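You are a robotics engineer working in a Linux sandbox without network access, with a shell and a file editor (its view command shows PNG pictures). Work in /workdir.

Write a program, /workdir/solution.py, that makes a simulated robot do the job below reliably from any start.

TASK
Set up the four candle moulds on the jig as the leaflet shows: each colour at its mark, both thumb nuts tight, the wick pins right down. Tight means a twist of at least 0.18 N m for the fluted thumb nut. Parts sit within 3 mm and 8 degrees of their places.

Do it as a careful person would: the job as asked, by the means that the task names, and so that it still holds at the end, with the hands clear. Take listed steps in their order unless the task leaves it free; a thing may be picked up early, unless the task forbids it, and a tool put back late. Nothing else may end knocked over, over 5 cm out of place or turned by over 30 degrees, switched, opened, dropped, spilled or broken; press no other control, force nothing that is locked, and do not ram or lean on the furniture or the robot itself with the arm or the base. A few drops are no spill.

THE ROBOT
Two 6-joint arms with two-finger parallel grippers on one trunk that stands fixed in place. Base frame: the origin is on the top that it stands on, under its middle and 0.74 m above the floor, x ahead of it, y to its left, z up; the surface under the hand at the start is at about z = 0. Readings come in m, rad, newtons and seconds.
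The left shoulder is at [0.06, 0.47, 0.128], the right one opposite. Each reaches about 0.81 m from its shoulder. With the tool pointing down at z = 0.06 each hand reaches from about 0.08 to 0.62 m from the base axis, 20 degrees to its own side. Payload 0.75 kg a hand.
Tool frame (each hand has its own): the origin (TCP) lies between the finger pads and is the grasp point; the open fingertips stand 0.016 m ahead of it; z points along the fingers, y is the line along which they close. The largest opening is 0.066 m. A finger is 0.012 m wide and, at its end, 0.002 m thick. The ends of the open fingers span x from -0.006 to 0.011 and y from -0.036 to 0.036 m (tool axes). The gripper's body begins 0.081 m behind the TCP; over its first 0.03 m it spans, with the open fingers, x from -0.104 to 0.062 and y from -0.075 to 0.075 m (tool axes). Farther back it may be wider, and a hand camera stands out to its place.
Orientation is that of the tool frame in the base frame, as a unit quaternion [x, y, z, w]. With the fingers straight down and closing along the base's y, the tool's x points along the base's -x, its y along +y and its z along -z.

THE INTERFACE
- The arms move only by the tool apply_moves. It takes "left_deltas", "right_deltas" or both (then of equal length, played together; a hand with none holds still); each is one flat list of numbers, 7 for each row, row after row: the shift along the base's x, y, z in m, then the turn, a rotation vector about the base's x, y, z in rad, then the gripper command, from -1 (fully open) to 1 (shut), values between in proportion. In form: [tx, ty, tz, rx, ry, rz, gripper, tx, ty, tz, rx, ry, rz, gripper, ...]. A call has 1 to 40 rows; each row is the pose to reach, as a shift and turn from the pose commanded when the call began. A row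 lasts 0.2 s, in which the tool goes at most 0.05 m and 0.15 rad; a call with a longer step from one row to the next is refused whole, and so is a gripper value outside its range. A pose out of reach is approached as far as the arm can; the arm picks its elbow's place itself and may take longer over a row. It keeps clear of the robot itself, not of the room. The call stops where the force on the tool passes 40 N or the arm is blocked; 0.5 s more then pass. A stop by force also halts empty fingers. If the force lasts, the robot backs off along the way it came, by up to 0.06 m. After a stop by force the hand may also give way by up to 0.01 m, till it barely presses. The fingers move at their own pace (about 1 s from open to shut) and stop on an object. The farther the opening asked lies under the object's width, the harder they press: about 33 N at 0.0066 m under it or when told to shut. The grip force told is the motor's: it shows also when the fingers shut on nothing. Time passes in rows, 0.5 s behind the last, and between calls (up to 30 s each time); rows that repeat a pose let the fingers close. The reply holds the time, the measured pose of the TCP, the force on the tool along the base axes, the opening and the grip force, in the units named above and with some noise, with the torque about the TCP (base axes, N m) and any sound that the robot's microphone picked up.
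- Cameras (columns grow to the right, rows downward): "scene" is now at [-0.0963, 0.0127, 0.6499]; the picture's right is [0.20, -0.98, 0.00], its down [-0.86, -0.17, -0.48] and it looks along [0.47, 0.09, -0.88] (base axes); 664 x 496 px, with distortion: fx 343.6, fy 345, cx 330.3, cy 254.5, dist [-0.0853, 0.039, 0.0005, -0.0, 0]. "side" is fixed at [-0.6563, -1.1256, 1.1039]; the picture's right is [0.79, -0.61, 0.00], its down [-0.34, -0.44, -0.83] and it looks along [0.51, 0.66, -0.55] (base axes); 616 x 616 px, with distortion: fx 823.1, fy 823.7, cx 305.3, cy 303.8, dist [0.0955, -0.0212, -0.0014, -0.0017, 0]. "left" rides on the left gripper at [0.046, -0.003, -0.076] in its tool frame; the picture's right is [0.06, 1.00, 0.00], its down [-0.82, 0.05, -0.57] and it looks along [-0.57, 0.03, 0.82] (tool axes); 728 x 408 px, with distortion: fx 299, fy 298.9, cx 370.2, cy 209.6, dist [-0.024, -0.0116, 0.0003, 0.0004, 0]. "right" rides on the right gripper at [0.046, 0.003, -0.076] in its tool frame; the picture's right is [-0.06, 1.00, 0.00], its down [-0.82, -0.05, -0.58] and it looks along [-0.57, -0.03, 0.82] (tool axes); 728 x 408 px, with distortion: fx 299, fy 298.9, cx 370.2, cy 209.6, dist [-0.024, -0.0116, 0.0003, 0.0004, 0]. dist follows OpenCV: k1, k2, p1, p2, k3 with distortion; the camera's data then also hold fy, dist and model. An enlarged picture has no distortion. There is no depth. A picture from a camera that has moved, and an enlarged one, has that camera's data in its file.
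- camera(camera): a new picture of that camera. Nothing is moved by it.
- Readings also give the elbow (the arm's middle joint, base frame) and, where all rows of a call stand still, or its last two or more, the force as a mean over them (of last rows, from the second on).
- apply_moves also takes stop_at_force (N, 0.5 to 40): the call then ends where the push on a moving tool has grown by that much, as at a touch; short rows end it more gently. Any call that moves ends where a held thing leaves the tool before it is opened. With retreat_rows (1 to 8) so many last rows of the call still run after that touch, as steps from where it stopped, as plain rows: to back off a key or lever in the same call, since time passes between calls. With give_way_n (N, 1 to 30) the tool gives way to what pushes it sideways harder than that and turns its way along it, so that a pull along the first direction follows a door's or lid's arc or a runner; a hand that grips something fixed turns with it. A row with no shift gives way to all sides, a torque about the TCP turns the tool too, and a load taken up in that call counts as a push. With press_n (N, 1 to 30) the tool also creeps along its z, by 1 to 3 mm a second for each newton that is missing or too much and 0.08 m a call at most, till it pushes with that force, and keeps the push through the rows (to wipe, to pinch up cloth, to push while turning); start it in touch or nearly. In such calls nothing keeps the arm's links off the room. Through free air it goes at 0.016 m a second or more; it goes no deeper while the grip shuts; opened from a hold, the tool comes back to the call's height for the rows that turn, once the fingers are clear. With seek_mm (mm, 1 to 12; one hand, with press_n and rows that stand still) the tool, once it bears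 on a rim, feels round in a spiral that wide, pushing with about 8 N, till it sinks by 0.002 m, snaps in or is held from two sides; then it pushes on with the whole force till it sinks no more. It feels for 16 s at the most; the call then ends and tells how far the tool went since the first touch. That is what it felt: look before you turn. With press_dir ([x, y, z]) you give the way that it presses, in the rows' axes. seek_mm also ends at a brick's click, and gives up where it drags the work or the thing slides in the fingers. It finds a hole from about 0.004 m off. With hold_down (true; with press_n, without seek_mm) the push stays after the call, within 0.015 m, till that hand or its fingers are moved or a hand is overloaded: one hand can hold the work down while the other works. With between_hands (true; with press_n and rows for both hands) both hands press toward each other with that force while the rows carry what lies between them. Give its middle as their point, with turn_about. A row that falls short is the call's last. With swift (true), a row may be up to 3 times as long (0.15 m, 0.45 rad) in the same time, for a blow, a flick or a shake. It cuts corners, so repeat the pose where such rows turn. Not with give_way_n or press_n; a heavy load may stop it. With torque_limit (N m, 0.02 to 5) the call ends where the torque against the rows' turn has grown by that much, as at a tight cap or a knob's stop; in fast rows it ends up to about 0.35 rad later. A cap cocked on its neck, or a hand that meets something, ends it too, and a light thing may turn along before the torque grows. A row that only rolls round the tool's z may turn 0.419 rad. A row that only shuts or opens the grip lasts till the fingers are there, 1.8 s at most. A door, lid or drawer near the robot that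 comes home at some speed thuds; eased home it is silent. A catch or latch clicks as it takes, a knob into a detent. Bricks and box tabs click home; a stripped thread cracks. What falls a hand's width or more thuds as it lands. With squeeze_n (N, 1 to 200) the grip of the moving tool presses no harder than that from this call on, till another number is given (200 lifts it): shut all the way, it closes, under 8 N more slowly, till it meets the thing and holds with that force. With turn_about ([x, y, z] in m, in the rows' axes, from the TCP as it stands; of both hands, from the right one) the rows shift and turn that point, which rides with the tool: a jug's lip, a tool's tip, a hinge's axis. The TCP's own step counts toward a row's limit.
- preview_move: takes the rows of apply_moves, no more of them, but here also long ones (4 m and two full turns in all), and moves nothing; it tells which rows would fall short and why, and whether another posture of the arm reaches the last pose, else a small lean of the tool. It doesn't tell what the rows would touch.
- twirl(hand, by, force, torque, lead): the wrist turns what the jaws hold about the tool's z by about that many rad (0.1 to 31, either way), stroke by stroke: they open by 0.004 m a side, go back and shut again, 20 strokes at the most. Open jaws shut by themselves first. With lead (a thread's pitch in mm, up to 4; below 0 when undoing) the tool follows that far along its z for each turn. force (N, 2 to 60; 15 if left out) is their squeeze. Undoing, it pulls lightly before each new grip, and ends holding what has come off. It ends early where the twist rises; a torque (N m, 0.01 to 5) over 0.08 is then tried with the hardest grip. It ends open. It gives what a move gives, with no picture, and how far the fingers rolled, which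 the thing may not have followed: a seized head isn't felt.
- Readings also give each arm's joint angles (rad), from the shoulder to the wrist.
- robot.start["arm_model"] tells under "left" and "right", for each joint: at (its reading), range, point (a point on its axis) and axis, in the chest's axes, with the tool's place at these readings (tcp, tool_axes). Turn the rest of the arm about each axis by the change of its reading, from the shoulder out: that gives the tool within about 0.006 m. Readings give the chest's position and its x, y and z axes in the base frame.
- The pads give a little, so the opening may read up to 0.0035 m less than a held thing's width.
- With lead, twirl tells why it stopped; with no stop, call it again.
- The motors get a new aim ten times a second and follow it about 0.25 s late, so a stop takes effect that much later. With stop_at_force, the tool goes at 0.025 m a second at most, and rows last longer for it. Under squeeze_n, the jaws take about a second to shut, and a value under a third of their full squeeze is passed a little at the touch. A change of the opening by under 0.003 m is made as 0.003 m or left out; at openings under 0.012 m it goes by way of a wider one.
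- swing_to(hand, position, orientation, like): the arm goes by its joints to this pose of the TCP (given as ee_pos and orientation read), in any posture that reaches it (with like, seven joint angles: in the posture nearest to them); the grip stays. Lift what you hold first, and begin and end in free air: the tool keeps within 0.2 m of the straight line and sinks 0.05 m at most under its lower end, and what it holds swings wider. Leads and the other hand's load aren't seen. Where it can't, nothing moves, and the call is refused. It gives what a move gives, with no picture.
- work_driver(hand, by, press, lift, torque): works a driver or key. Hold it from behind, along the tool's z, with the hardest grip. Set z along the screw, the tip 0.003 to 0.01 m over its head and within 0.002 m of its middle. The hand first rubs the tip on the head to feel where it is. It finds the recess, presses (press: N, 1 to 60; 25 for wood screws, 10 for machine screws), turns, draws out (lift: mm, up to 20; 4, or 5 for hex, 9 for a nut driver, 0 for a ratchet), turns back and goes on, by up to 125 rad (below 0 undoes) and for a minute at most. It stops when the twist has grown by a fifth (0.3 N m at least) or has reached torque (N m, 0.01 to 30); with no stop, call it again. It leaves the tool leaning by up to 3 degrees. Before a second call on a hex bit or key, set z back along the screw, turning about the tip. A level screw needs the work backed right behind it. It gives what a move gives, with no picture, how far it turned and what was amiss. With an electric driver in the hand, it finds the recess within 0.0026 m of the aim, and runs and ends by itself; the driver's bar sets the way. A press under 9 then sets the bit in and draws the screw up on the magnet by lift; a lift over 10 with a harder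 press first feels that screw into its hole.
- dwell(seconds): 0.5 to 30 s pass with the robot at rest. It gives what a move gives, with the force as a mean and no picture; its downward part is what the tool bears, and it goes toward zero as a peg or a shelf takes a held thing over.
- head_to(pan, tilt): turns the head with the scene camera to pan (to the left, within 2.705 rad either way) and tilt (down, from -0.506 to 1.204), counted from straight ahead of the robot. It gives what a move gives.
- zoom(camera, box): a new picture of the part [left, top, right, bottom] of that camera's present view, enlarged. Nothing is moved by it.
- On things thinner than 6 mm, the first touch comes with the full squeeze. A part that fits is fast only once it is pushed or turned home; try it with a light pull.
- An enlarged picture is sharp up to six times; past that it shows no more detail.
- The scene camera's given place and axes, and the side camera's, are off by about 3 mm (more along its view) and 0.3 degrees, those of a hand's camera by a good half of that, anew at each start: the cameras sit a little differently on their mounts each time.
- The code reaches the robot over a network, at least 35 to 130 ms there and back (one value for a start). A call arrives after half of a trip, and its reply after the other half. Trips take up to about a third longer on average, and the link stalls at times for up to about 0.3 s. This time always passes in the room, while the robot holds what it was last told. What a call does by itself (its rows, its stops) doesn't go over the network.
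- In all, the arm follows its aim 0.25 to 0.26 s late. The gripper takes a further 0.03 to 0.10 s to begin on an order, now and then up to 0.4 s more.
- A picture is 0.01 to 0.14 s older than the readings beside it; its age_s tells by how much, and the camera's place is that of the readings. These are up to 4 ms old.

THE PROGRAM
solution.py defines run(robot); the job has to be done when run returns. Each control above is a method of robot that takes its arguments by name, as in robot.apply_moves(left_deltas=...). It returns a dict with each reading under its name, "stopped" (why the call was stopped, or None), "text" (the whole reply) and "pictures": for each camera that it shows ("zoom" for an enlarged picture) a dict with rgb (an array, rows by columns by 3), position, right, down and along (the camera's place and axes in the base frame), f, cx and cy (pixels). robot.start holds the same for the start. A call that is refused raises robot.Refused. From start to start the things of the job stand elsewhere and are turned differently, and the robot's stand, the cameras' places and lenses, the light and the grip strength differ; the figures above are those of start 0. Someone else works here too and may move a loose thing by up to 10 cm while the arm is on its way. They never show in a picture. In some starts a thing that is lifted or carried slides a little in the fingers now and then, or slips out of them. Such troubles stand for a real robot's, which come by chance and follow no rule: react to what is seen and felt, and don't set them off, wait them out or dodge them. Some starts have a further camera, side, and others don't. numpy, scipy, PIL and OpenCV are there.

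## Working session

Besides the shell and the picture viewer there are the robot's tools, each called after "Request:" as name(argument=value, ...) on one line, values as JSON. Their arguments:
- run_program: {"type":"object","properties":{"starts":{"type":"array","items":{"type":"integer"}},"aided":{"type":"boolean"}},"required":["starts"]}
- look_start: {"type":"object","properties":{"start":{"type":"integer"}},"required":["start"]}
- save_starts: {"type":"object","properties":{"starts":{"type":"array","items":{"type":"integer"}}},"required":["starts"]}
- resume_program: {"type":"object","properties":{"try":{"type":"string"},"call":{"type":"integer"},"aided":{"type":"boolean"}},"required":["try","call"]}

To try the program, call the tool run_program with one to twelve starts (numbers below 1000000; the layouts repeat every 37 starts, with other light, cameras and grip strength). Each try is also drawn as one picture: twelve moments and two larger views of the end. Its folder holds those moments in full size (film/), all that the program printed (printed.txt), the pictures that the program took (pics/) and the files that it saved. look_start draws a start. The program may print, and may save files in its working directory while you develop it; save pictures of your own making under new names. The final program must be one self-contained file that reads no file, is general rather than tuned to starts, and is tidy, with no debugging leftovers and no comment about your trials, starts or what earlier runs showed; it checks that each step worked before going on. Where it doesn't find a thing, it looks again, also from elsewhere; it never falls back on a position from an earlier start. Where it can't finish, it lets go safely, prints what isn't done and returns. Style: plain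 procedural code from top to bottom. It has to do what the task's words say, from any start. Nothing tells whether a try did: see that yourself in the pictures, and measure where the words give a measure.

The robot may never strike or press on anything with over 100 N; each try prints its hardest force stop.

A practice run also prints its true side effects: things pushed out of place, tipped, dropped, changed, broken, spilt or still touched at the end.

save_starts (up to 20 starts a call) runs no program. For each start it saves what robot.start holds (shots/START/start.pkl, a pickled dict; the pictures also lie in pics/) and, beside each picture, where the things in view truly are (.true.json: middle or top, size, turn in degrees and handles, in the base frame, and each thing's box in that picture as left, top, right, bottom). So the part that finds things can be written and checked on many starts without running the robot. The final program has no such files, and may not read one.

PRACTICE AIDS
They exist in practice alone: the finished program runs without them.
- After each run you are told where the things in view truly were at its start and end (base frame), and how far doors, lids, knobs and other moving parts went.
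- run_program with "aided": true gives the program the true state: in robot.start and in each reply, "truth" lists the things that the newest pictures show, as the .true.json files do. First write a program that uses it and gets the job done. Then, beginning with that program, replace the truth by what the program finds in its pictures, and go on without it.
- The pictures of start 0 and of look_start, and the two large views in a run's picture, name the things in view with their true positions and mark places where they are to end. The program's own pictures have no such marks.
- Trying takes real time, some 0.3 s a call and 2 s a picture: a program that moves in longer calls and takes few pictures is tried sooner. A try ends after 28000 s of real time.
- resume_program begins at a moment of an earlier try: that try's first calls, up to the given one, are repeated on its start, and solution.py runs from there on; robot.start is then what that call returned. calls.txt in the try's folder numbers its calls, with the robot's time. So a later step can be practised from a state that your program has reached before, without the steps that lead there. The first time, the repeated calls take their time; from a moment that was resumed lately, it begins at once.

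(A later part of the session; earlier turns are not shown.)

```bash
cd /workdir; cat src/g_find.py src/h_survey.py
```

```text
# ---------------------------------------------------------------- finding things in a picture

JIG = jig_model()
HUE = {"bar": "iron", "nut": "brass", "pin": "black"}
SPAN = {"seal": 54 * MM, "tube": 48 * MM, "cap": 48 * MM, "bar": 26 * MM, "nut": 30 * MM, "pin": 18 * MM, "jig": 90 * MM}


def ramp(x, zero, one):
    return np.clip((x - zero) / (one - zero), 0, 1)


def wood_of(view):
    """The table's colour in a picture (logarithms), which all other colours are measured from."""
    c = np.log(view["rgb"][::4, ::4].reshape(-1, 3) + 12)
    red, blue = c[:, 0] - c[:, 1], c[:, 2] - c[:, 1]
    wooden = (red > 0) & (red < 0.3) & (blue < -0.13) & (blue > -0.6) & (c[:, 1] > 4.6)
    return np.median(c[wooden], 0) if wooden.sum() > 100 else np.log([222, 200, 156])


def likeness(view, hue):
    """For each pixel, how well it has one of the kit's colours (0 to 1)."""
    if "tint" not in view["cache"]:
        c = np.log(cv2.GaussianBlur(view["rgb"], (0, 0), 0.8) + 12) - np.float32(view.setdefault("wood", wood_of(view)))
        view["cache"]["tint"] = c[..., 0] - c[..., 1], c[..., 2] - c[..., 1], c.mean(2)
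    red, blue, light = view["cache"]["tint"]
    if hue == "pink":
        return ramp(blue, 0.05, 0.15) * ramp(red, -0.01, 0.05) * ramp(blue - 1.2 * red, 0.3, 0.18) * ramp(light, -1.5, -1.1)
    if hue == "purple":
        return ramp(blue - 1.2 * red, 0.1, 0.22) * ramp(red, -0.01, 0.05) * ramp(light, -1.5, -1.1)
    if hue == "teal":
        return ramp(red, -0.11, -0.18) * ramp(blue, -0.08, 0.02)
    if hue == "deep teal":
        return ramp(red, -0.25, -0.45) * ramp(blue, -0.15, 0.0)
    if hue == "yellow":
        return ramp(-blue - 2 * red, 0.03, 0.15) * ramp(blue, -0.03, -0.1)
    if hue == "brass":
        return ramp(blue, -0.3, -0.5) * ramp(red, 0.1, 0.2)
    if hue == "steel":
        return ramp(blue, 0.04, 0.14) * ramp(np.abs(red + 0.42 * blue), 0.14, 0.08) * ramp(light, -1.4, -1.1)
    if hue == "iron":
        return likeness(view, "steel") * ramp(light, -0.1, -0.3)
    if hue == "black":
        return ramp(light, -0.6, -0.9) * ramp(blue, -0.25, -0.1) * ramp(np.abs(red), 0.3, 0.2)
    return ramp(np.abs(red - 0.02), 0.16, 0.1) * ramp(blue, 0.15, 0.1) * ramp(blue, -0.4, -0.3)


def colour_map(view, hue):
    """Where a picture has a colour, leaving out the dark things that reach in from its border: those are the robot."""
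    if "robot" not in view["cache"]:
        dark = (likeness(view, "black") + likeness(view, "iron") > 0.3).astype(np.uint8)
        labels = cv2.connectedComponents(cv2.morphologyEx(dark, cv2.MORPH_CLOSE, np.ones((3, 3))))[1]
        view["cache"]["robot"] = np.isin(labels, np.r_[labels[0], labels[-1], labels[:, 0], labels[:, -1]]) & (labels > 0)
    return likeness(view, hue) * ~(view["cache"]["robot"] & (hue in ("black", "iron")))


def level_map(view, image, centre, radius, z, cell_size):
    """An image laid on the level z around a centre, and the place of each of its cells."""
    steps = np.arange(-radius, radius + cell_size / 2, cell_size)
    grid = np.stack(np.meshgrid(centre[0] + steps, centre[1] + steps, [z], indexing="ij"), -1)[:, :, 0]
    pixels = project(view, grid)
    return sample(image, pixels) * in_frame(view, pixels, 0), grid


def in_the_open(points):
    """Which points lie before the big things at the back of the table."""
    feet = cell.get("big things", np.zeros((0, 3)))
    feet = feet[feet[:, 2] == 0]
    front = np.full(400, np.inf)
    np.minimum.at(front, np.rint(feet[:, 1] / 0.01).astype(int) + 200, feet[:, 0])
    return points[:, 0] < front[np.rint(np.clip(points[:, 1], -1.9, 1.9) / 0.01).astype(int) + 200] - 5 * MM


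def likely_places(view, image, span, centre, radius, z, count, others=()):
    """The middles of the best patches of a size in an image of likeness, leaving out those that the other bodies make."""
    flat, grid = level_map(view, image, centre, radius + span, z, 3 * MM)
    eye = view["pose"][:3, 3]
    behind = eye + (grid[flat > 0.1] - eye) * (eye[2] + 2 * MM) / (eye[2] - z)
    flat[flat > 0.1] *= unhidden(eye, behind, others) & in_the_open(grid[flat > 0.1])
    size = span / (3 * MM)
    contrast = cv2.GaussianBlur(flat, (0, 0), 0.4 * size) - 0.8 * cv2.GaussianBlur(flat, (0, 0), 0.9 * size)
    peaks = (contrast >= cv2.dilate(contrast, np.ones((int(size / 2) | 1,) * 2))) & (contrast > 0.03)
    peaks &= length(grid[..., :2] - centre[:2]) < radius
    return grid[peaks][np.argsort(-contrast[peaks])[:count]]


def close_up(camera, view, point, radius):
    """An enlarged picture of what lies around a point in a camera's present view."""
    size = np.array(view["rgb"].shape[1::-1])
    half = size * np.clip(radius * view["f"][0] / carry(inverse(view["pose"]), point)[2] / size[1], 1 / 12, 0.49)
    middle = np.clip(project(view, point), half, size - half)
    picture = cell["robot"].zoom(camera=camera, box=np.r_[middle - half, middle + half].astype(int).tolist())["pictures"]["zoom"]
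    return dict(make_view(picture, view["pose"]), wood=view.setdefault("wood", wood_of(view)))


def patch_of(view, point, radius, grain=MM):
    """The part of a picture around a point, resampled so that a pixel there is about one grain."""
    scale = carry(inverse(view["pose"]), point)[2] / view["f"][0] / grain
    half = int(radius / grain)
    offset = half - scale * project(view, point)
    source = view["rgb"] if scale > 0.6 else cv2.blur(view["rgb"], (int(1 / scale + 0.5),) * 2)
    rgb = cv2.warpAffine(source, np.c_[np.eye(2) * scale, offset], (2 * half + 1,) * 2, borderMode=cv2.BORDER_REPLICATE)
    return dict(view, rgb=rgb, f=view["f"] * scale, centre=view["centre"] * scale + offset, cache={},
                wood=view.setdefault("wood", wood_of(view)))


def covered(view, bodies, stride=2):
    """Which pixels of a picture the bodies cover."""
    height, width = view["rgb"].shape[:2]
    pixels = np.stack(np.meshgrid(np.arange(0, width, stride), np.arange(0, height, stride)), -1)
    hidden = ~unhidden(view["pose"][:3, 3], onto_level(view, pixels, -2 * MM), bodies).reshape(pixels.shape[:2])
    return cv2.warpAffine(hidden.astype(np.float32), np.eye(2, 3) * stride, (width, height), borderMode=cv2.BORDER_REPLICATE)


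def colour_stencil(view, model, pose, free=1.0):
    """Weights that are positive on a body's image and negative on a seam around it; of a pin, only the head is black."""
    inside = covered(view, [(dict(model, solids=model["solids"][:1]) if model["black"] else model, pose)])
    seam = (cv2.dilate(inside, np.ones((11, 11))) - cv2.dilate(inside, np.ones((3, 3)))) * free
    return inside * free / max((inside * free).sum(), 0.4 * inside.sum(), 1) - 0.6 * seam / max(seam.sum(), 1)


def slid_onto(patch, hue, model, pose, z, reach):
    """The body shifted over the level z to where its colour and its edges match best, and how well they do."""
    _, pixels, normals = edges_in_view(patch, [(model, pose)])
    stencil = np.zeros(patch["rgb"].shape, np.float32)
    stencil[..., 0] = colour_stencil(patch, model, pose)
    doubled = np.c_[normals[:, 0] ** 2 - normals[:, 1] ** 2, 2 * normals[:, 0] * normals[:, 1]]
    np.add.at(stencil[..., 1:], tuple(np.rint(pixels[:, ::-1]).astype(int).T), 1.5 * doubled / max(len(pixels), 20))
    image = np.dstack([likeness(patch, hue), edge_energy(patch, 1.3)]).astype(np.float32)
    score = cv2.matchTemplate(image, stencil[reach:-reach, reach:-reach], cv2.TM_CCORR)
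    shift = np.array(np.unravel_index(score.argmax(), score.shape))[::-1] - reach
    middle = np.array(patch["rgb"].shape[:2]) // 2
    a, b = onto_level(patch, [middle, middle + shift], z)
    return score.max(), shifted(pose, b - a)


def middle_of(model, pose):
    return carry(pose, (model["points"].min(0) + model["points"].max(0)) / 2)


def radius_of(model):
    return length(np.ptp(model["points"], axis=0)) / 2


def colour_match(view, hue, model, pose, others):
    """How well a body's image has its colour and its surroundings have not, where other bodies do not hide them."""
    middle, radius = middle_of(model, pose), radius_of(model)
    patch, eye = patch_of(view, middle, radius + 10 * MM, max(MM, radius / 60)), view["pose"][:3, 3]
    nearer = [(m, p) for m, p in others if length(p[:3, 3] - eye) < length(pose[:3, 3] - eye) and m is not JIG]
    return float((likeness(patch, hue) * colour_stencil(patch, model, pose, 1 - covered(patch, nearer, 3))).sum())


def spot(view, kind, hue, model, stances, centre, radius, others=(), loose=(1.5 * MM, 0.5 * DEG), count=6):
    """The places within a radius where a thing may be, in one of the stances, as (score, pose), best first.

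    loose tells how far its height and its lean may differ from the stance's.
    """
    z = np.mean([middle_of(model, stance)[2] for stance in stances])
    grain = max(MM, radius_of(model) / 70)
    guesses, found = [], []
    for place in [np.r_[centre[:2], z], *likely_places(view, colour_map(view, hue), SPAN[kind], centre, radius, z, count, others)]:
        reach = int((8 * MM + 0.35 * radius_of(model)) / grain)
        patch = patch_of(view, place, radius_of(model) + (reach + 5) * grain, grain)
        starts = [shifted(stance, (place - middle_of(model, stance)) * [1, 1, 0]) for stance in stances]
        guesses.append(max((slid_onto(patch, hue, model, pose, z, reach) for pose in starts), key=lambda guess: guess[0]))
    for rough, pose in sorted(guesses, key=lambda guess: -guess[0]):
        middle = middle_of(model, pose)
        if rough > 0.35 and len(found) < 5 and all(length(middle_of(model, other) - middle) > 4 * MM for _, other in found):
            coarse = 2.5 * grain * view["f"][0] / length(middle - view["pose"][:3, 3])
            motion, share, _ = fit_edges([view], [(model, pose)], [4 * MM, 4 * MM, loose[0], loose[1], loose[1], 8 * DEG], others,
                                         middle, (max(4, 1.5 * coarse), max(3, coarse), 3, 2, 2))
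            found.append((share * max(colour_match(view, hue, model, motion @ pose, others), 0) ** 0.5, motion @ pose))
    return sorted(found, key=lambda fit: -fit[0])


def period_of(part):
    """The least turn about its axis that leaves a part the same; nothing for a round one."""
    sides = {"bar": 2, "nut": 12, "pin": 0}.get(part["kind"], SIDES.get(part["colour"]))
    return 2 * np.pi / sides if sides else 0.0


def like(part, pose, model_pose):
    """Of the poses in which a part looks the same as in this one, that which is nearest to the model pose."""
    turn, period = yaw_of(inverse(pose) @ model_pose), period_of(part)
    return spun(pose, turn - wrap(turn, period) if period else turn)


def flipped(part, pose):
    """The part upside down in the same space."""
    return pose @ make_pose([0, 0, HEIGHT[part["kind"]] * MM], np.diag([1.0, -1, -1]))


def lowest_of(part, pose):
    return carry(pose, part["model"]["points"])[:, 2].min() - 0.4 * MM


def resting(part, pose, point):
    """The pose shifted so that the part rests on a level with its middle over a point of that level."""
    return shifted(pose, point - np.r_[middle_of(part["model"], pose)[:2], lowest_of(part, pose)])


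def turned_stances(stance, period, step):
    return [make_pose([0, 0, 0], rot_z(yaw)) @ stance for yaw in np.linspace(0, period, max(1, round(period / step)), False)]


def upright_stances(part):
    """A part standing on the table."""
    return turned_stances(np.eye(4), period_of(part), (9 if part["kind"] == "bar" else 15) * DEG)


def lying_stances(part):
    """A tube on its side."""
    return turned_stances(make_pose([0, 0, (BORE[part["colour"]] + 3.3) * MM], rot_y(90 * DEG)), np.pi, 12 * DEG)


def new_part(kind, colour=None):
    return {"kind": kind, "colour": colour, "name": f"{colour} {kind}" if colour else kind, "model": part_model(kind, colour),
            "hue": "deep teal" if colour == "teal" and kind != "tube" else HUE.get(kind, colour),
            "pose": None, "last seen": None, "seat": None, "stopovers": 0, "mishaps": 0, "hunts": 0}


def spot_part(view, part, stances, centre, radius, others=(), **options):
    return spot(view, part["kind"], part["hue"], part["model"], stances, centre, radius, others, **options)


def largest_patch(mask):
    labels = cv2.connectedComponents(mask.astype(np.uint8), connectivity=4)[1]
    return labels == np.bincount(labels[labels > 0], minlength=1).argmax()


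def big_things(view, beyond):
    """Points on the leaflet, the box, the tins and the wall: the feet of all that is large and not table."""
    strange = (1 - likeness(view, "wood")) * (1 - likeness(view, "black"))
    flat, grid = level_map(view, strange, np.array([beyond + 0.1, 0.1]), 0.9, 0.0, 4 * MM)
    table = largest_patch(cv2.morphologyEx((flat < 0.5).astype(np.uint8), cv2.MORPH_OPEN, np.ones((3, 3))))
    mask = largest_patch(cv2.morphologyEx((~table).astype(np.uint8), cv2.MORPH_OPEN, np.ones((23, 23))) * (grid[..., 0] > beyond))
    feet = grid[(np.cumsum(mask, 0) == 1) & mask][::2]
    return np.vstack([feet + [0.15 * z, 0, z] for z in np.arange(0.0, 0.26, 0.015)])


# ---------------------------------------------------------------- the survey of the table

SURE, LIKELY = 0.55, 0.42
TABLE_REACH = 0.72

parts = []
places = []


def rack_model():
    model = new_model()
    add_prism(model, 4, (12, 85), 0, RACK_TOP)
    return model


RACK = rack_model()


def head_view(picture):
    view = make_view(picture)
    view["pose"] = view["read"] @ cell.get("head error", np.eye(4))
    return view


def panorama():
    """The head camera's whole view in three times the detail, put together from nine enlarged pictures."""
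    plain = cell["plain"] = head_view(cell["robot"].camera(camera="scene")["pictures"]["scene"])
    height, width = plain["rgb"].shape[:2]
    f, size = 3 * plain["f"][0], (3 * width, 3 * height)
    total, weight = np.zeros(size[::-1] + (3,), np.float32), np.full(size[::-1], 1e-6, np.float32)
    for left in np.linspace(0, 0.64 * width, 3):
        for top in np.linspace(0, 0.64 * height, 3):
            box = [int(left), int(top), int(left + 0.36 * width), int(top + 0.36 * height)]
            tile = head_view(cell["robot"].zoom(camera="scene", box=box)["pictures"]["zoom"])
            scale = f / tile["f"][0]
            warp = np.c_[np.eye(2) * scale, 3 * plain["centre"] - scale * tile["centre"]]
            rows, columns = (np.minimum(np.arange(n), np.arange(n)[::-1]) for n in tile["rgb"].shape[:2])
            fade = cv2.warpAffine(np.minimum.outer(rows, columns).astype(np.float32), warp, size)
            total += cv2.warpAffine(tile["rgb"], warp, size, borderMode=cv2.BORDER_REPLICATE) * fade[..., None]
            weight += fade
    return dict(plain, rgb=total / weight[..., None], f=np.array([f, f]), centre=3 * plain["centre"], dist=np.zeros(5), cache={})


def find_jig(view):
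    """Finds the jig, and from its standing level on the table how far the head camera is off."""
    stances = [make_pose([0, 0, 0], rot_z(yaw)) for yaw in np.arange(-24, 25, 6) * DEG]
    found = spot(view, "jig", "steel", JIG, stances, np.array([0.28, 0.0]), 0.4, loose=(4 * MM, 0.4 * DEG), count=8)
    if not found or found[0][0] < SURE:
        return False
    seen, along = found[0][1], view["pose"][:3, 2]
    cell["jig"] = make_pose(seen[:3, 3] - along * seen[2, 3] / along[2], rot_z(yaw_of(seen)))
    view["pose"] = cell["plain"]["pose"] = cell["jig"] @ inverse(seen) @ view["pose"]
    cell["head error"] = inverse(view["read"]) @ view["pose"]
    cell["big things"] = big_things(view, cell["jig"][0, 3] + 0.12)
    return True


def list_the_work():
    """The parts, and their places in the order of the leaflet."""
    for kind in SEAT_Z:
        spots = [(None, y) for y in STUD_Y] if kind in ("bar", "nut") else STATION_Y.items()
        for colour, y in spots:
            part = new_part(kind, None if kind == "pin" else colour)
            name = f"{colour} {kind}" if colour else f"{'left' if y > 0 else 'right'} {kind}"
            pose = cell["jig"] @ make_pose([0, y * MM, SEAT_Z[kind] * MM], rot_z(90 * DEG))
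            parts.append(part)
            places.append({"kind": kind, "colour": part["colour"], "name": name, "y": y, "pose": pose, "part": None})


def body_of(part):
    return part["model"], part["pose"]


def lose(part):
    """Forgets where a part is, but not where it was last."""
    if part["seat"]:
        part["seat"]["part"] = None
    if part["pose"] is not None:
        part["last seen"] = middle_of(*body_of(part))
    part["seat"] = part["pose"] = None


def fixed_bodies():
    """The jig and what is seated on it."""
    return [(JIG, cell["jig"])] + [body_of(part) for part in parts if part["seat"]]


def loose_parts():
    held = [arm["holds"] for arm in arms.values()]
    return [part for part in parts if not part["seat"] and not any(part is other for other in held)]


def loose_bodies():
    """The rack and the parts that are known to lie about."""
    rack = [(RACK, cell["rack"])] if "rack" in cell else []
    return rack + [body_of(part) for part in loose_parts() if part["pose"] is not None]


def all_bodies(but=None):
    return [body for body in fixed_bodies() + loose_bodies() if but is None or body[1] is not but["pose"]]


def near(bodies, point, radius):
    return [(model, pose) for model, pose in bodies if length((middle_of(model, pose) - point)[:2]) < radius + radius_of(model)]


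def is_taken(part, pose, share=0.35):
    """Whether another part is already known to be there, within a share of their sizes."""
    middle = middle_of(part["model"], pose)
    return any(length(middle_of(*body_of(other)) - middle) < share * (SPAN[part["kind"]] + SPAN[other["kind"]])
               for other in parts if other is not part and other["pose"] is not None and not other["seat"])


def levelled(part, pose, stance):
    """A pose that was fitted, put back on the stance's height and lean."""
    turned = make_pose([0, 0, 0], rot_z(yaw_of(pose @ inverse(stance)))) @ stance
    return shifted(turned, (middle_of(part["model"], pose) - middle_of(part["model"], turned)) * [1, 1, 0])


def sightings(view, part, others, odd):
    """Where on the table a part may be, as (score, pose); odd says whether it may also have fallen over."""
    kinds = [upright_stances(part)] + ([lying_stances(part)] if odd and part["kind"] == "tube" else [])
    return [(score, levelled(part, pose, stances[0])) for stances in kinds
            for score, pose in spot_part(view, part, stances, cell["jig"][:3, 3], TABLE_REACH, others)]


def recognise(view, wanted):
    """Gives each wanted part the place that matches it best: first the plain cases, then those half hidden or fallen."""
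    for least, odd in ((SURE, False), (LIKELY, True)):
        missing, bodies = [part for part in wanted if part["pose"] is None], all_bodies()
        found = {part["name"]: part for part in missing}
        found = {name: sightings(view, part, bodies, odd) for name, part in found.items()}
        for score, pose, part in sorted([(*fit, part) for part in missing for fit in found[part["name"]]], key=lambda fit: -fit[0]):
            if score > least and part["pose"] is None and not is_taken(part, pose):
                part["pose"] = pose


def is_there(view, part, pose, slack, least):
    """Whether a part is seen at about a pose; nothing where it would be too well hidden to tell."""
    body, middle = (part["model"], pose), middle_of(part["model"], pose)
    others = near(all_bodies(part), middle, 0.12)
    if len(edges_in_view(view, [body], others)[0]) < max(0.3 * len(edges_in_view(view, [body])[0]), 20):
        return None
    motion, share, _ = fit_edges([view], [body], [slack, slack, 0.5 * MM, 0.3 * DEG, 0.3 * DEG, 2 * DEG], others, middle, (5, 3, 2, 2))
    colour = max(colour_match(view, part["hue"], part["model"], motion @ pose, others), 0)
    return bool(share * colour ** 0.5 > least and length(carry(motion, middle) - middle) < 3 * slack)


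def pins_in(rack):
    return [rack @ make_pose([0, y * RACK_PITCH * MM, PIN_FOOT * MM]) for y in (-1.5, -0.5, 0.5, 1.5)]


def find_rack(view):
    """The rack is under a row of evenly spaced black heads."""
    pin, best = part_model("pin"), (0.5, None)
    heads = likely_places(view, colour_map(view, "black"), SPAN["pin"], cell["jig"][:3, 3], TABLE_REACH, (PIN_FOOT + 100) * MM, 40)
    for a, b in itertools.combinations(heads * [1, 1, 0], 2):
        for share in (-0.5, 0.5, 1.5) if abs(length(b - a) - RACK_PITCH * MM) < 7 * MM else ():
            rack = make_pose(a + share * (b - a), rot_z(np.arctan2(a[0] - b[0], b[1] - a[1])))
            motion, fitted, _ = fit_edges([view], [(RACK, rack)] + [(pin, pose) for pose in pins_in(rack)],
                                          [4 * MM, 4 * MM, 0.2 * MM, 0.1 * DEG, 0.1 * DEG, 4 * DEG], reaches=(12, 8, 4, 3, 2))
            best = max(best, (fitted, motion @ rack), key=lambda fit: fit[0])
    if best[1] is not None:
        cell["rack"] = make_pose(best[1][:3, 3] * [1, 1, 0], rot_z(yaw_of(best[1])))


def find_pins(view, wanted):
    """Gives the wanted pins those holes of the rack that are seen to have one."""
    if "rack" not in cell:
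        find_rack(view)
    for pose in pins_in(cell["rack"]) if "rack" in cell else ():
        if wanted and not is_taken(wanted[0], pose) and is_there(view, wanted[0], pose, 2.5 * MM, 0.25):
            wanted.pop(0)["pose"] = pose


def look_round(pan, tilt):
    """Turns the head and takes in its whole view, placed by the jig where that is in sight."""
    take_readings(cell["robot"].head_to(pan=float(pan), tilt=float(tilt)))
    view = panorama()
    if "jig" in cell:
        motion, share, _ = fit_edges([view], fixed_bodies(), [2 * MM] * 3 + [0.2 * DEG] * 3, (), view["pose"][:3, 3], (8, 5, 3, 2))
        view["pose"] = inverse(motion) @ view["pose"] if share > 0.5 else view["pose"]
    return view


def check_seats(view):
    """A seated part that has nothing on it may have been knocked off."""
    filled = [place for place in places if place["part"]]
    for index, place in enumerate(filled):
        bare = not any(abs(other["y"] - place["y"]) < 50 for other in filled[index + 1:])
        if bare and is_there(view, place["part"], place["part"]["pose"], 1.2 * MM, 0.2) is False:
            place["part"]["mishaps"] = 2
            lose(place["part"])


def survey():
    """With both hands out of the way, finds the jig and the loose parts from the head camera.

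    A part that has had two mishaps may lie anyhow, and is left to the hunt.
    """
    for hand in HANDS:
        park(hand)
    for pan in (np.arctan2(cell["jig"][1, 3], 0.75),) if "jig" in cell else (0.05, 0.5, -0.4):
        view = look_round(pan, 1.0)
        if "jig" in cell or find_jig(view):
            break
    else:
        raise Trouble("the jig is not to be found")
    if not places:
        list_the_work()
    check_seats(view)
    for part in loose_parts():
        if part["pose"] is not None and (part["mishaps"] > 1 or is_there(view, part, part["pose"], 2.5 * MM, 0.3) is False):
            lose(part)
    wanted = [part for part in loose_parts() if part["pose"] is None and part["mishaps"] < 2]
    find_pins(view, [part for part in wanted if part["kind"] == "pin"])
    recognise(view, [part for part in wanted if part["kind"] != "pin"])
```

```bash
cd /workdir; cat src/i_plan.py
```

```text
# ---------------------------------------------------------------- choosing hand, grip and way

PINCH_Z = {"seal": 5.5, "tube": 56, "cap": 10, "bar": 5.5, "nut": 10.5, "pin": 100}
TIPS_Z = {"seal": 2.0, "tube": 42, "cap": 4.5, "bar": 1.2, "nut": 3, "pin": 92.5}
MOUTH_Z = {"seal": SPIGOT_TOP, "tube": SPIGOT_TOP, "cap": 94, "bar": STUD_TOP, "nut": STUD_TOP, "pin": 111}
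TILTS = (0, 8, -8, 16, -16, 24, -24, 32, -32)
PIN_TILTS = (0, 8, -8, 16, 24, -48, -56)
ODD_TILTS = tuple(sorted(range(-144, 145, 8), key=abs))
OVER_ALL = 0.16
TOO_COSTLY, HOPELESS = 45.0, 1000.0

failed_grips = []


def width_of(part):
    """What lies between the pads; a seal would squash, so it is taken by its wall."""
    wall = {"tube": 3.3, "cap": 4.9}.get(part["kind"])
    return MM * (2 * (BORE[part["colour"]] + wall) if wall else {"seal": 8, "bar": 20, "nut": 28.8, "pin": 17.6}[part["kind"]])


def offset_of(part):
    """How far from a part's axis the fingers meet."""
    return (BORE[part["colour"]] + 4) * MM if part["kind"] == "seal" else 0.0


def hold_of(part, twist, tilt, cant, side):
    """A grip, as the tool's pose in the part's own frame, with the lowest corner of the fingertips at its proper height."""
    kind = part["kind"]
    R = attitude(twist + (0 if kind == "bar" else 90 * DEG), tilt, cant)
    room = (PINCH_Z[kind] - TIPS_Z[kind] - 7 * abs(np.sin(tilt))) * MM - (width_of(part) / 2 + 4 * MM) * abs(np.sin(cant))
    depth = np.clip(room / max(np.cos(tilt), 0.01), 4 * MM if abs(tilt) > 36 * DEG else -1, TIP)
    return make_pose([0, 0, PINCH_Z[kind] * MM] - R @ [1.5 * MM, side * offset_of(part), TIP - depth], R)


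def styles_for(part, pose, onto_jig):
    """The twists (onto the corners), tilts, cants and sides that a part may be held with.

    A pin goes onto the jig only at tilts at which the hand's camera sees its point.
    """
    kind, odd = part["kind"], not stands(pose)
    tilts = PIN_TILTS if kind == "pin" and onto_jig else ODD_TILTS if odd and not onto_jig else TILTS
    cants = (0, 10, -10, 16, -16) if kind == "bar" and not onto_jig else (0,)
    twists = (0, 30) if odd and part["colour"] == "yellow" and kind != "seal" else (0,)
    return [(twist * DEG, tilt * DEG, cant * DEG, side) for twist in twists for cant in cants for tilt in tilts
            for side in ((1, -1) if kind == "seal" else (0,))]


def look_alikes(part, pose):
    """The poses in which a part fills the same space."""
    ends = [pose, flipped(part, pose)] if part["kind"] in REVERSIBLE and pose[2, 2] < 0.8 else [pose]
    return [spun(end, spin) for end in ends for spin in np.arange(0, 2 * np.pi - 0.01, period_of(part) or 15 * DEG)]


def obstacles(but=None):
    """Points on everything that the hand must not touch."""
    ring = np.c_[np.cos(np.arange(0, 6.28, 0.1)), np.sin(np.arange(0, 6.28, 0.1)), np.zeros(63)]
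    columns = [(SHOULDER[hand] * [1, 1, 0], radius, top) for hand in HANDS for radius, top in ((0.105, 0.025), (0.075, 0.17))]
    columns.append((np.zeros(3), 0.042, 0.07))
    points = [foot + ring * radius + [0, 0, z] for foot, radius, top in columns for z in np.arange(top, 0, -0.02)]
    points += [centre + ring[::3] * 0.026 for centre in MAST]
    bodies = all_bodies(but)
    return np.vstack(points + [cell["big things"]] + [outline(model, pose, np.array([0, 0, 1.0]))[0] for model, pose in bodies])


def around(points, pose):
    """The obstacles that matter for a grip on a part at a pose; the spigot that it sits on does not."""
    distance = length(points[:, :2] - pose[:2, 3])
    at_station = stands(pose) and any(length(place["pose"][:2, 3] - pose[:2, 3]) < 4 * MM for place in places)
    return points[(distance < 0.3) & ((distance > 0.032 * at_station) | (points[:, 2] > (SPIGOT_TOP + 1) * MM))]


def floor_at(points):
    """The height of the table, or of the jig's plate, under each point."""
    return PLATE_TOP * MM * (np.abs(carry(inverse(cell["jig"]), points)[..., :2]) < [0.046, 0.171]).all(-1)


def fingertips(tool, opening):
    return carry(tool, [[x * MM, side * (opening / 2 + 2 * MM), TIP] for x in (-4, 8.5) for side in (-1, 1)])


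def off_the_floor(tool, opening):
    """The tool drawn back along its fingers until their tips are clear of the floor."""
    tips = fingertips(tool, opening)
    lack = max((floor_at(tips) + 1.0 * MM - tips[:, 2]).max(), 0)
    return shifted(tool, tool[:3, 2] * lack / tool[2, 2])


def clearance(tool, opening, points):
    """How far the hand stays from the points, and all but its fingertips from the table."""
    model, local = hand_model(round(opening / MM)), carry(inverse(tool), points)
    local = local[(np.abs(local - [-0.025, 0, -0.1]) < [0.11, 0.1, 0.14]).all(1)]
    gaps = [(local @ planes[:, :3].T - planes[:, 3]).max(1).min() for planes, _ in model["solids"] if len(local)]
    return min(gaps + [carry(tool, model["corners"])[:, 2].min(), 0.02])


def crowding(tool, width, points):
    """A cost for how near the hand comes to other things with a thing of that width, and the opening to come and go with."""
    poses, options = (tool, shifted(tool, [0, 0, 0.025]), shifted(tool, -0.03 * tool[:3, 2])), []
    for spare, price in ((12 * MM, 0), (7 * MM, 1.5)):
        room = min(clearance(pose, min(width + spare, FULL_OPEN), points) for pose in poses)
        options.append((price + 8 * ramp(room, 10 * MM, 0) ** 2 + 3 * max(0, -room / MM), min(width + spare, FULL_OPEN)))
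        if room > 6 * MM:
            break
    return min(options)


def strain(hand, tool, rise, bound=HOPELESS):
    """A cost that grows as the tool slants, and as its pose, or the one above it, comes near the arm's limits."""
    slant = np.square(np.arcsin(np.clip(tool[2, :2], -1, 1)) / [14 * DEG, 7 * DEG]).sum() / 2
    wrist = tool[:3, 3] - WRIST_TO_TCP * tool[:3, 2]
    behind_mast = wrist[0] < 0 and wrist[1] * np.sign(SHOULDER[hand][1]) < 0.1
    if tool[2, 2] > -np.cos(63 * DEG) or abs(tool[2, 1]) > 0.55 or slant > bound or behind_mast or margin_of(backward(hand, tool)) < -0.25:
        return HOPELESS
    low, high = joints_for(hand, tool), joints_for(hand, shifted(tool, [0, 0, rise]))
    if min(margin_of(low), margin_of(high)) < 0:
        return HOPELESS
    elbow = 6 * ramp(high[2], 1.2, LOWEST[2]) ** 2 + 6 * ramp(max(low[2], high[2]), 2.55, HIGHEST[2]) ** 2
    failures = sum(other == hand and length(gap(tool, failed) / [0.02, 0.02, 0.02, 0.3, 0.3, 0.3]) < 1 for other, failed in failed_grips)
    return slant + elbow + 3 * ramp(abs(low[5]), 2.7, HIGHEST[5]) + 0.1 * abs(low[5]) + abs(low[3]) + 12 * failures


def rise_at(part, pose):
    """How far a part has to go straight up to be clear of where it is."""
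    if stands(pose) and pose[2, 3] > 10 * MM:
        return max(MOUTH_Z[part["kind"]] * MM - pose[2, 3], 5 * MM) + 12 * MM
    return RACK_TOP * MM + 5 * MM if stands(pose) and part["kind"] == "pin" else 0.025


def best_grip(hand, part, pose, hold, width, points, bound=HOPELESS):
    """The best way for a hand to have a part in this hold at a pose, or at one that looks the same."""
    best, rise, poses = {"cost": HOPELESS}, rise_at(part, pose), look_alikes(part, pose)
    for least, index in sorted((strain(hand, other @ hold, rise, bound), index) for index, other in enumerate(poses)):
        if least < min(bound, best["cost"], TOO_COSTLY):
            tool = off_the_floor(poses[index] @ hold, width + 7 * MM)
            drawn = length(tool[:3, 3] - (poses[index] @ hold)[:3, 3])
            depth = TIP - carry(inverse(tool) @ poses[index], [0, 0, PINCH_Z[part["kind"]] * MM])[2]
            cost, opening = crowding(tool, width, around(points, pose))
            cost += least + 8 * np.clip(min(3 * MM - depth, drawn - 0.5 * MM) / MM, 0, None)
            if cost < min(best["cost"], TOO_COSTLY):
                best = {"cost": cost, "pose": poses[index], "tool": tool, "width": width, "opening": opening}
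    return best


def best_leg(part, start, target, points, bound, takes):
    """The best way, if it costs less than the bound, for one hand to take a part from a pose to a target.

    takes keeps the grips at that pose from one target to the next.
    """
    best = {"cost": bound}
    for style in styles_for(part, start, "kind" in target):
        for hand in HANDS:
            width = width_of(part) / np.cos(style[0])
            if (hand, style) not in takes:
                takes[hand, style] = best_grip(hand, part, start, hold_of(part, *style), width, points, best["cost"])
            take = takes[hand, style]
            if take["cost"] < best["cost"]:
                hold = inverse(take["pose"]) @ take["tool"]
                put = best_grip(hand, part, target["pose"], hold, width, points, best["cost"] - take["cost"])
                if take["cost"] + put["cost"] < best["cost"]:
                    best = {"cost": take["cost"] + put["cost"], "part": part, "hand": hand, "take": take, "to": target}
    return best


def free_spots(radius, points, middle=None):
    """Bare places on the table, those first that both hands reach best, or that are nearest to a middle."""
    grid = np.stack(np.meshgrid(np.arange(0.04, 0.56, 0.015), np.arange(-0.6, 0.6, 0.015), [0.0]), -1).reshape(-1, 3)
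    room = cKDTree(points[points[:, 2] < 0.14][:, :2]).query(grid[:, :2])[0] - radius
    far = np.max([length((grid - SHOULDER[hand])[:, :2]) for hand in HANDS], 0) if middle is None else length((grid - middle)[:, :2])
    order, spots = np.argsort(far + 1.5 * np.maximum(0.045 - room, 0)), []
    for index in order[(room[order] > 0.014) & (floor_at(grid[order]) == 0)]:
        if len(spots) < 4 and all(length(grid[index] - other) > 0.04 for other in spots):
            spots.append(grid[index])
    return spots


def standing_stopovers(part, points, middle=None):
    """Bare places where a part can be stood to change hands or grips."""
    yaws = np.linspace(0, period_of(part), 3 if period_of(part) > 1 else 1, False)
    spots = [] if part["kind"] == "pin" else free_spots(length(part["model"]["points"][:, :2]).max(), points, middle)
    return [{"pose": make_pose(point, rot_z(yaw)), "rest": make_pose(point, rot_z(yaw)), "price": 0} for point in spots for yaw in yaws]


def leaning_stopovers(part, points, middle=None):
    """Ways to put down a part that cannot be stood: when let go, a long one sinks onto its side and a flat one onto its foot."""
    long, stopovers = part["kind"] in ("tube", "pin"), []
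    for point in free_spots(radius_of(part["model"]) + 10 * MM, points, middle):
        for yaw in np.arange(0, 360, 45) * DEG:
            leans = (90, 70, 55) if long else (0, 35, 55, 68, 78)
            poses = [resting(part, make_pose([0, 0, 0], rot_z(yaw) @ rot_y(lean * DEG) @ rot_z(90 * DEG)), point) for lean in leans]
            stopovers += [{"pose": pose, "rest": poses[0] if long else make_pose(point), "price": 8 * long + ((lean - leans[0]) / 20) ** 2}
                          for lean, pose in zip(leans, poses) if lean]
    return stopovers


def plan_move(part, place):
    """The next move toward a place: straight there, or to a stopover if that is far better.

    A pin stops over in another mould, other parts on the table.
    """
    points, takes = obstacles(but=part), {}
    best = best_leg(part, part["pose"], place, points, HOPELESS, takes)
    detour = 5 + 10 * part["stopovers"]
    moulds = [other for other in places if other["kind"] == part["kind"] == "pin" and other["part"] is None and other is not place]
    for worth, stopovers in ((2, lambda: moulds + standing_stopovers(part, points)), (40, lambda: leaning_stopovers(part, points))):
        onwards = {}
        for stopover in stopovers() if best["cost"] > detour + worth else []:
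            extra, rest = detour + stopover.get("price", 0), stopover.get("rest", stopover["pose"])
            leg = best_leg(part, part["pose"], stopover, points, best["cost"] - extra, takes)
            if "hand" in leg:
                if rest.tobytes() not in onwards:
                    onwards[rest.tobytes()] = best_leg(part, rest, place, points, min(best["cost"] - extra, 2 * TOO_COSTLY), {})["cost"]
                cost = leg["cost"] + extra + onwards[rest.tobytes()]
                best = min(best, dict(leg, cost=cost), key=lambda move: move["cost"])
    return best


def next_move(kind):
    """The best move toward one of the empty places for a kind of part; a part that lies on the jig goes first.

    The pins go first to the moulds farthest from their rack, so that the nearer ones can serve as stopovers.
    """
    empty = [place for place in places if place["kind"] == kind and place["part"] is None]
    spare = [part for part in loose_parts() if part["kind"] == kind and part["pose"] is not None]
    strays = [part for part in spare if floor_at(middle_of(*body_of(part))) > 0]
    if kind == "pin":
        order = sorted((place for place in places if place["kind"] == kind),
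                       key=lambda place: -length(place["pose"][:2, 3] - cell.get("rack", np.eye(4))[:2, 3]))
        first = [place["part"] for place in order].index(None)
        empty, spare = [order[first]], [place["part"] for place in order[first:] if place["part"]] + spare
    best = {"cost": HOPELESS}
    for choice in (strays, spare):
        if best["cost"] > 100:
            for place in empty:
                for part in choice:
                    if part["colour"] == place["colour"] and best["cost"] > 4:
                        best = min(best, plan_move(part, place), key=lambda move: move["cost"])
    return best


def clearing_move(kind):
    """A move that takes another part from beside one that no hand gets at."""
    best = {"cost": HOPELESS}
    known = [part for part in loose_parts() if part["pose"] is not None]
    for other in known:
        middle, points, takes = middle_of(*body_of(other)), obstacles(), {}
        if any(part is not other and part["kind"] == kind and near([body_of(part)], middle, 0.07) for part in known):
            for stopover in standing_stopovers(other, points):
                leg = best_leg(other, other["pose"], stopover, obstacles(but=other), HOPELESS, takes)
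                best = min(best, dict(leg, cost=leg["cost"] + 20 * other["stopovers"]), key=lambda move: move["cost"])
    return best
```

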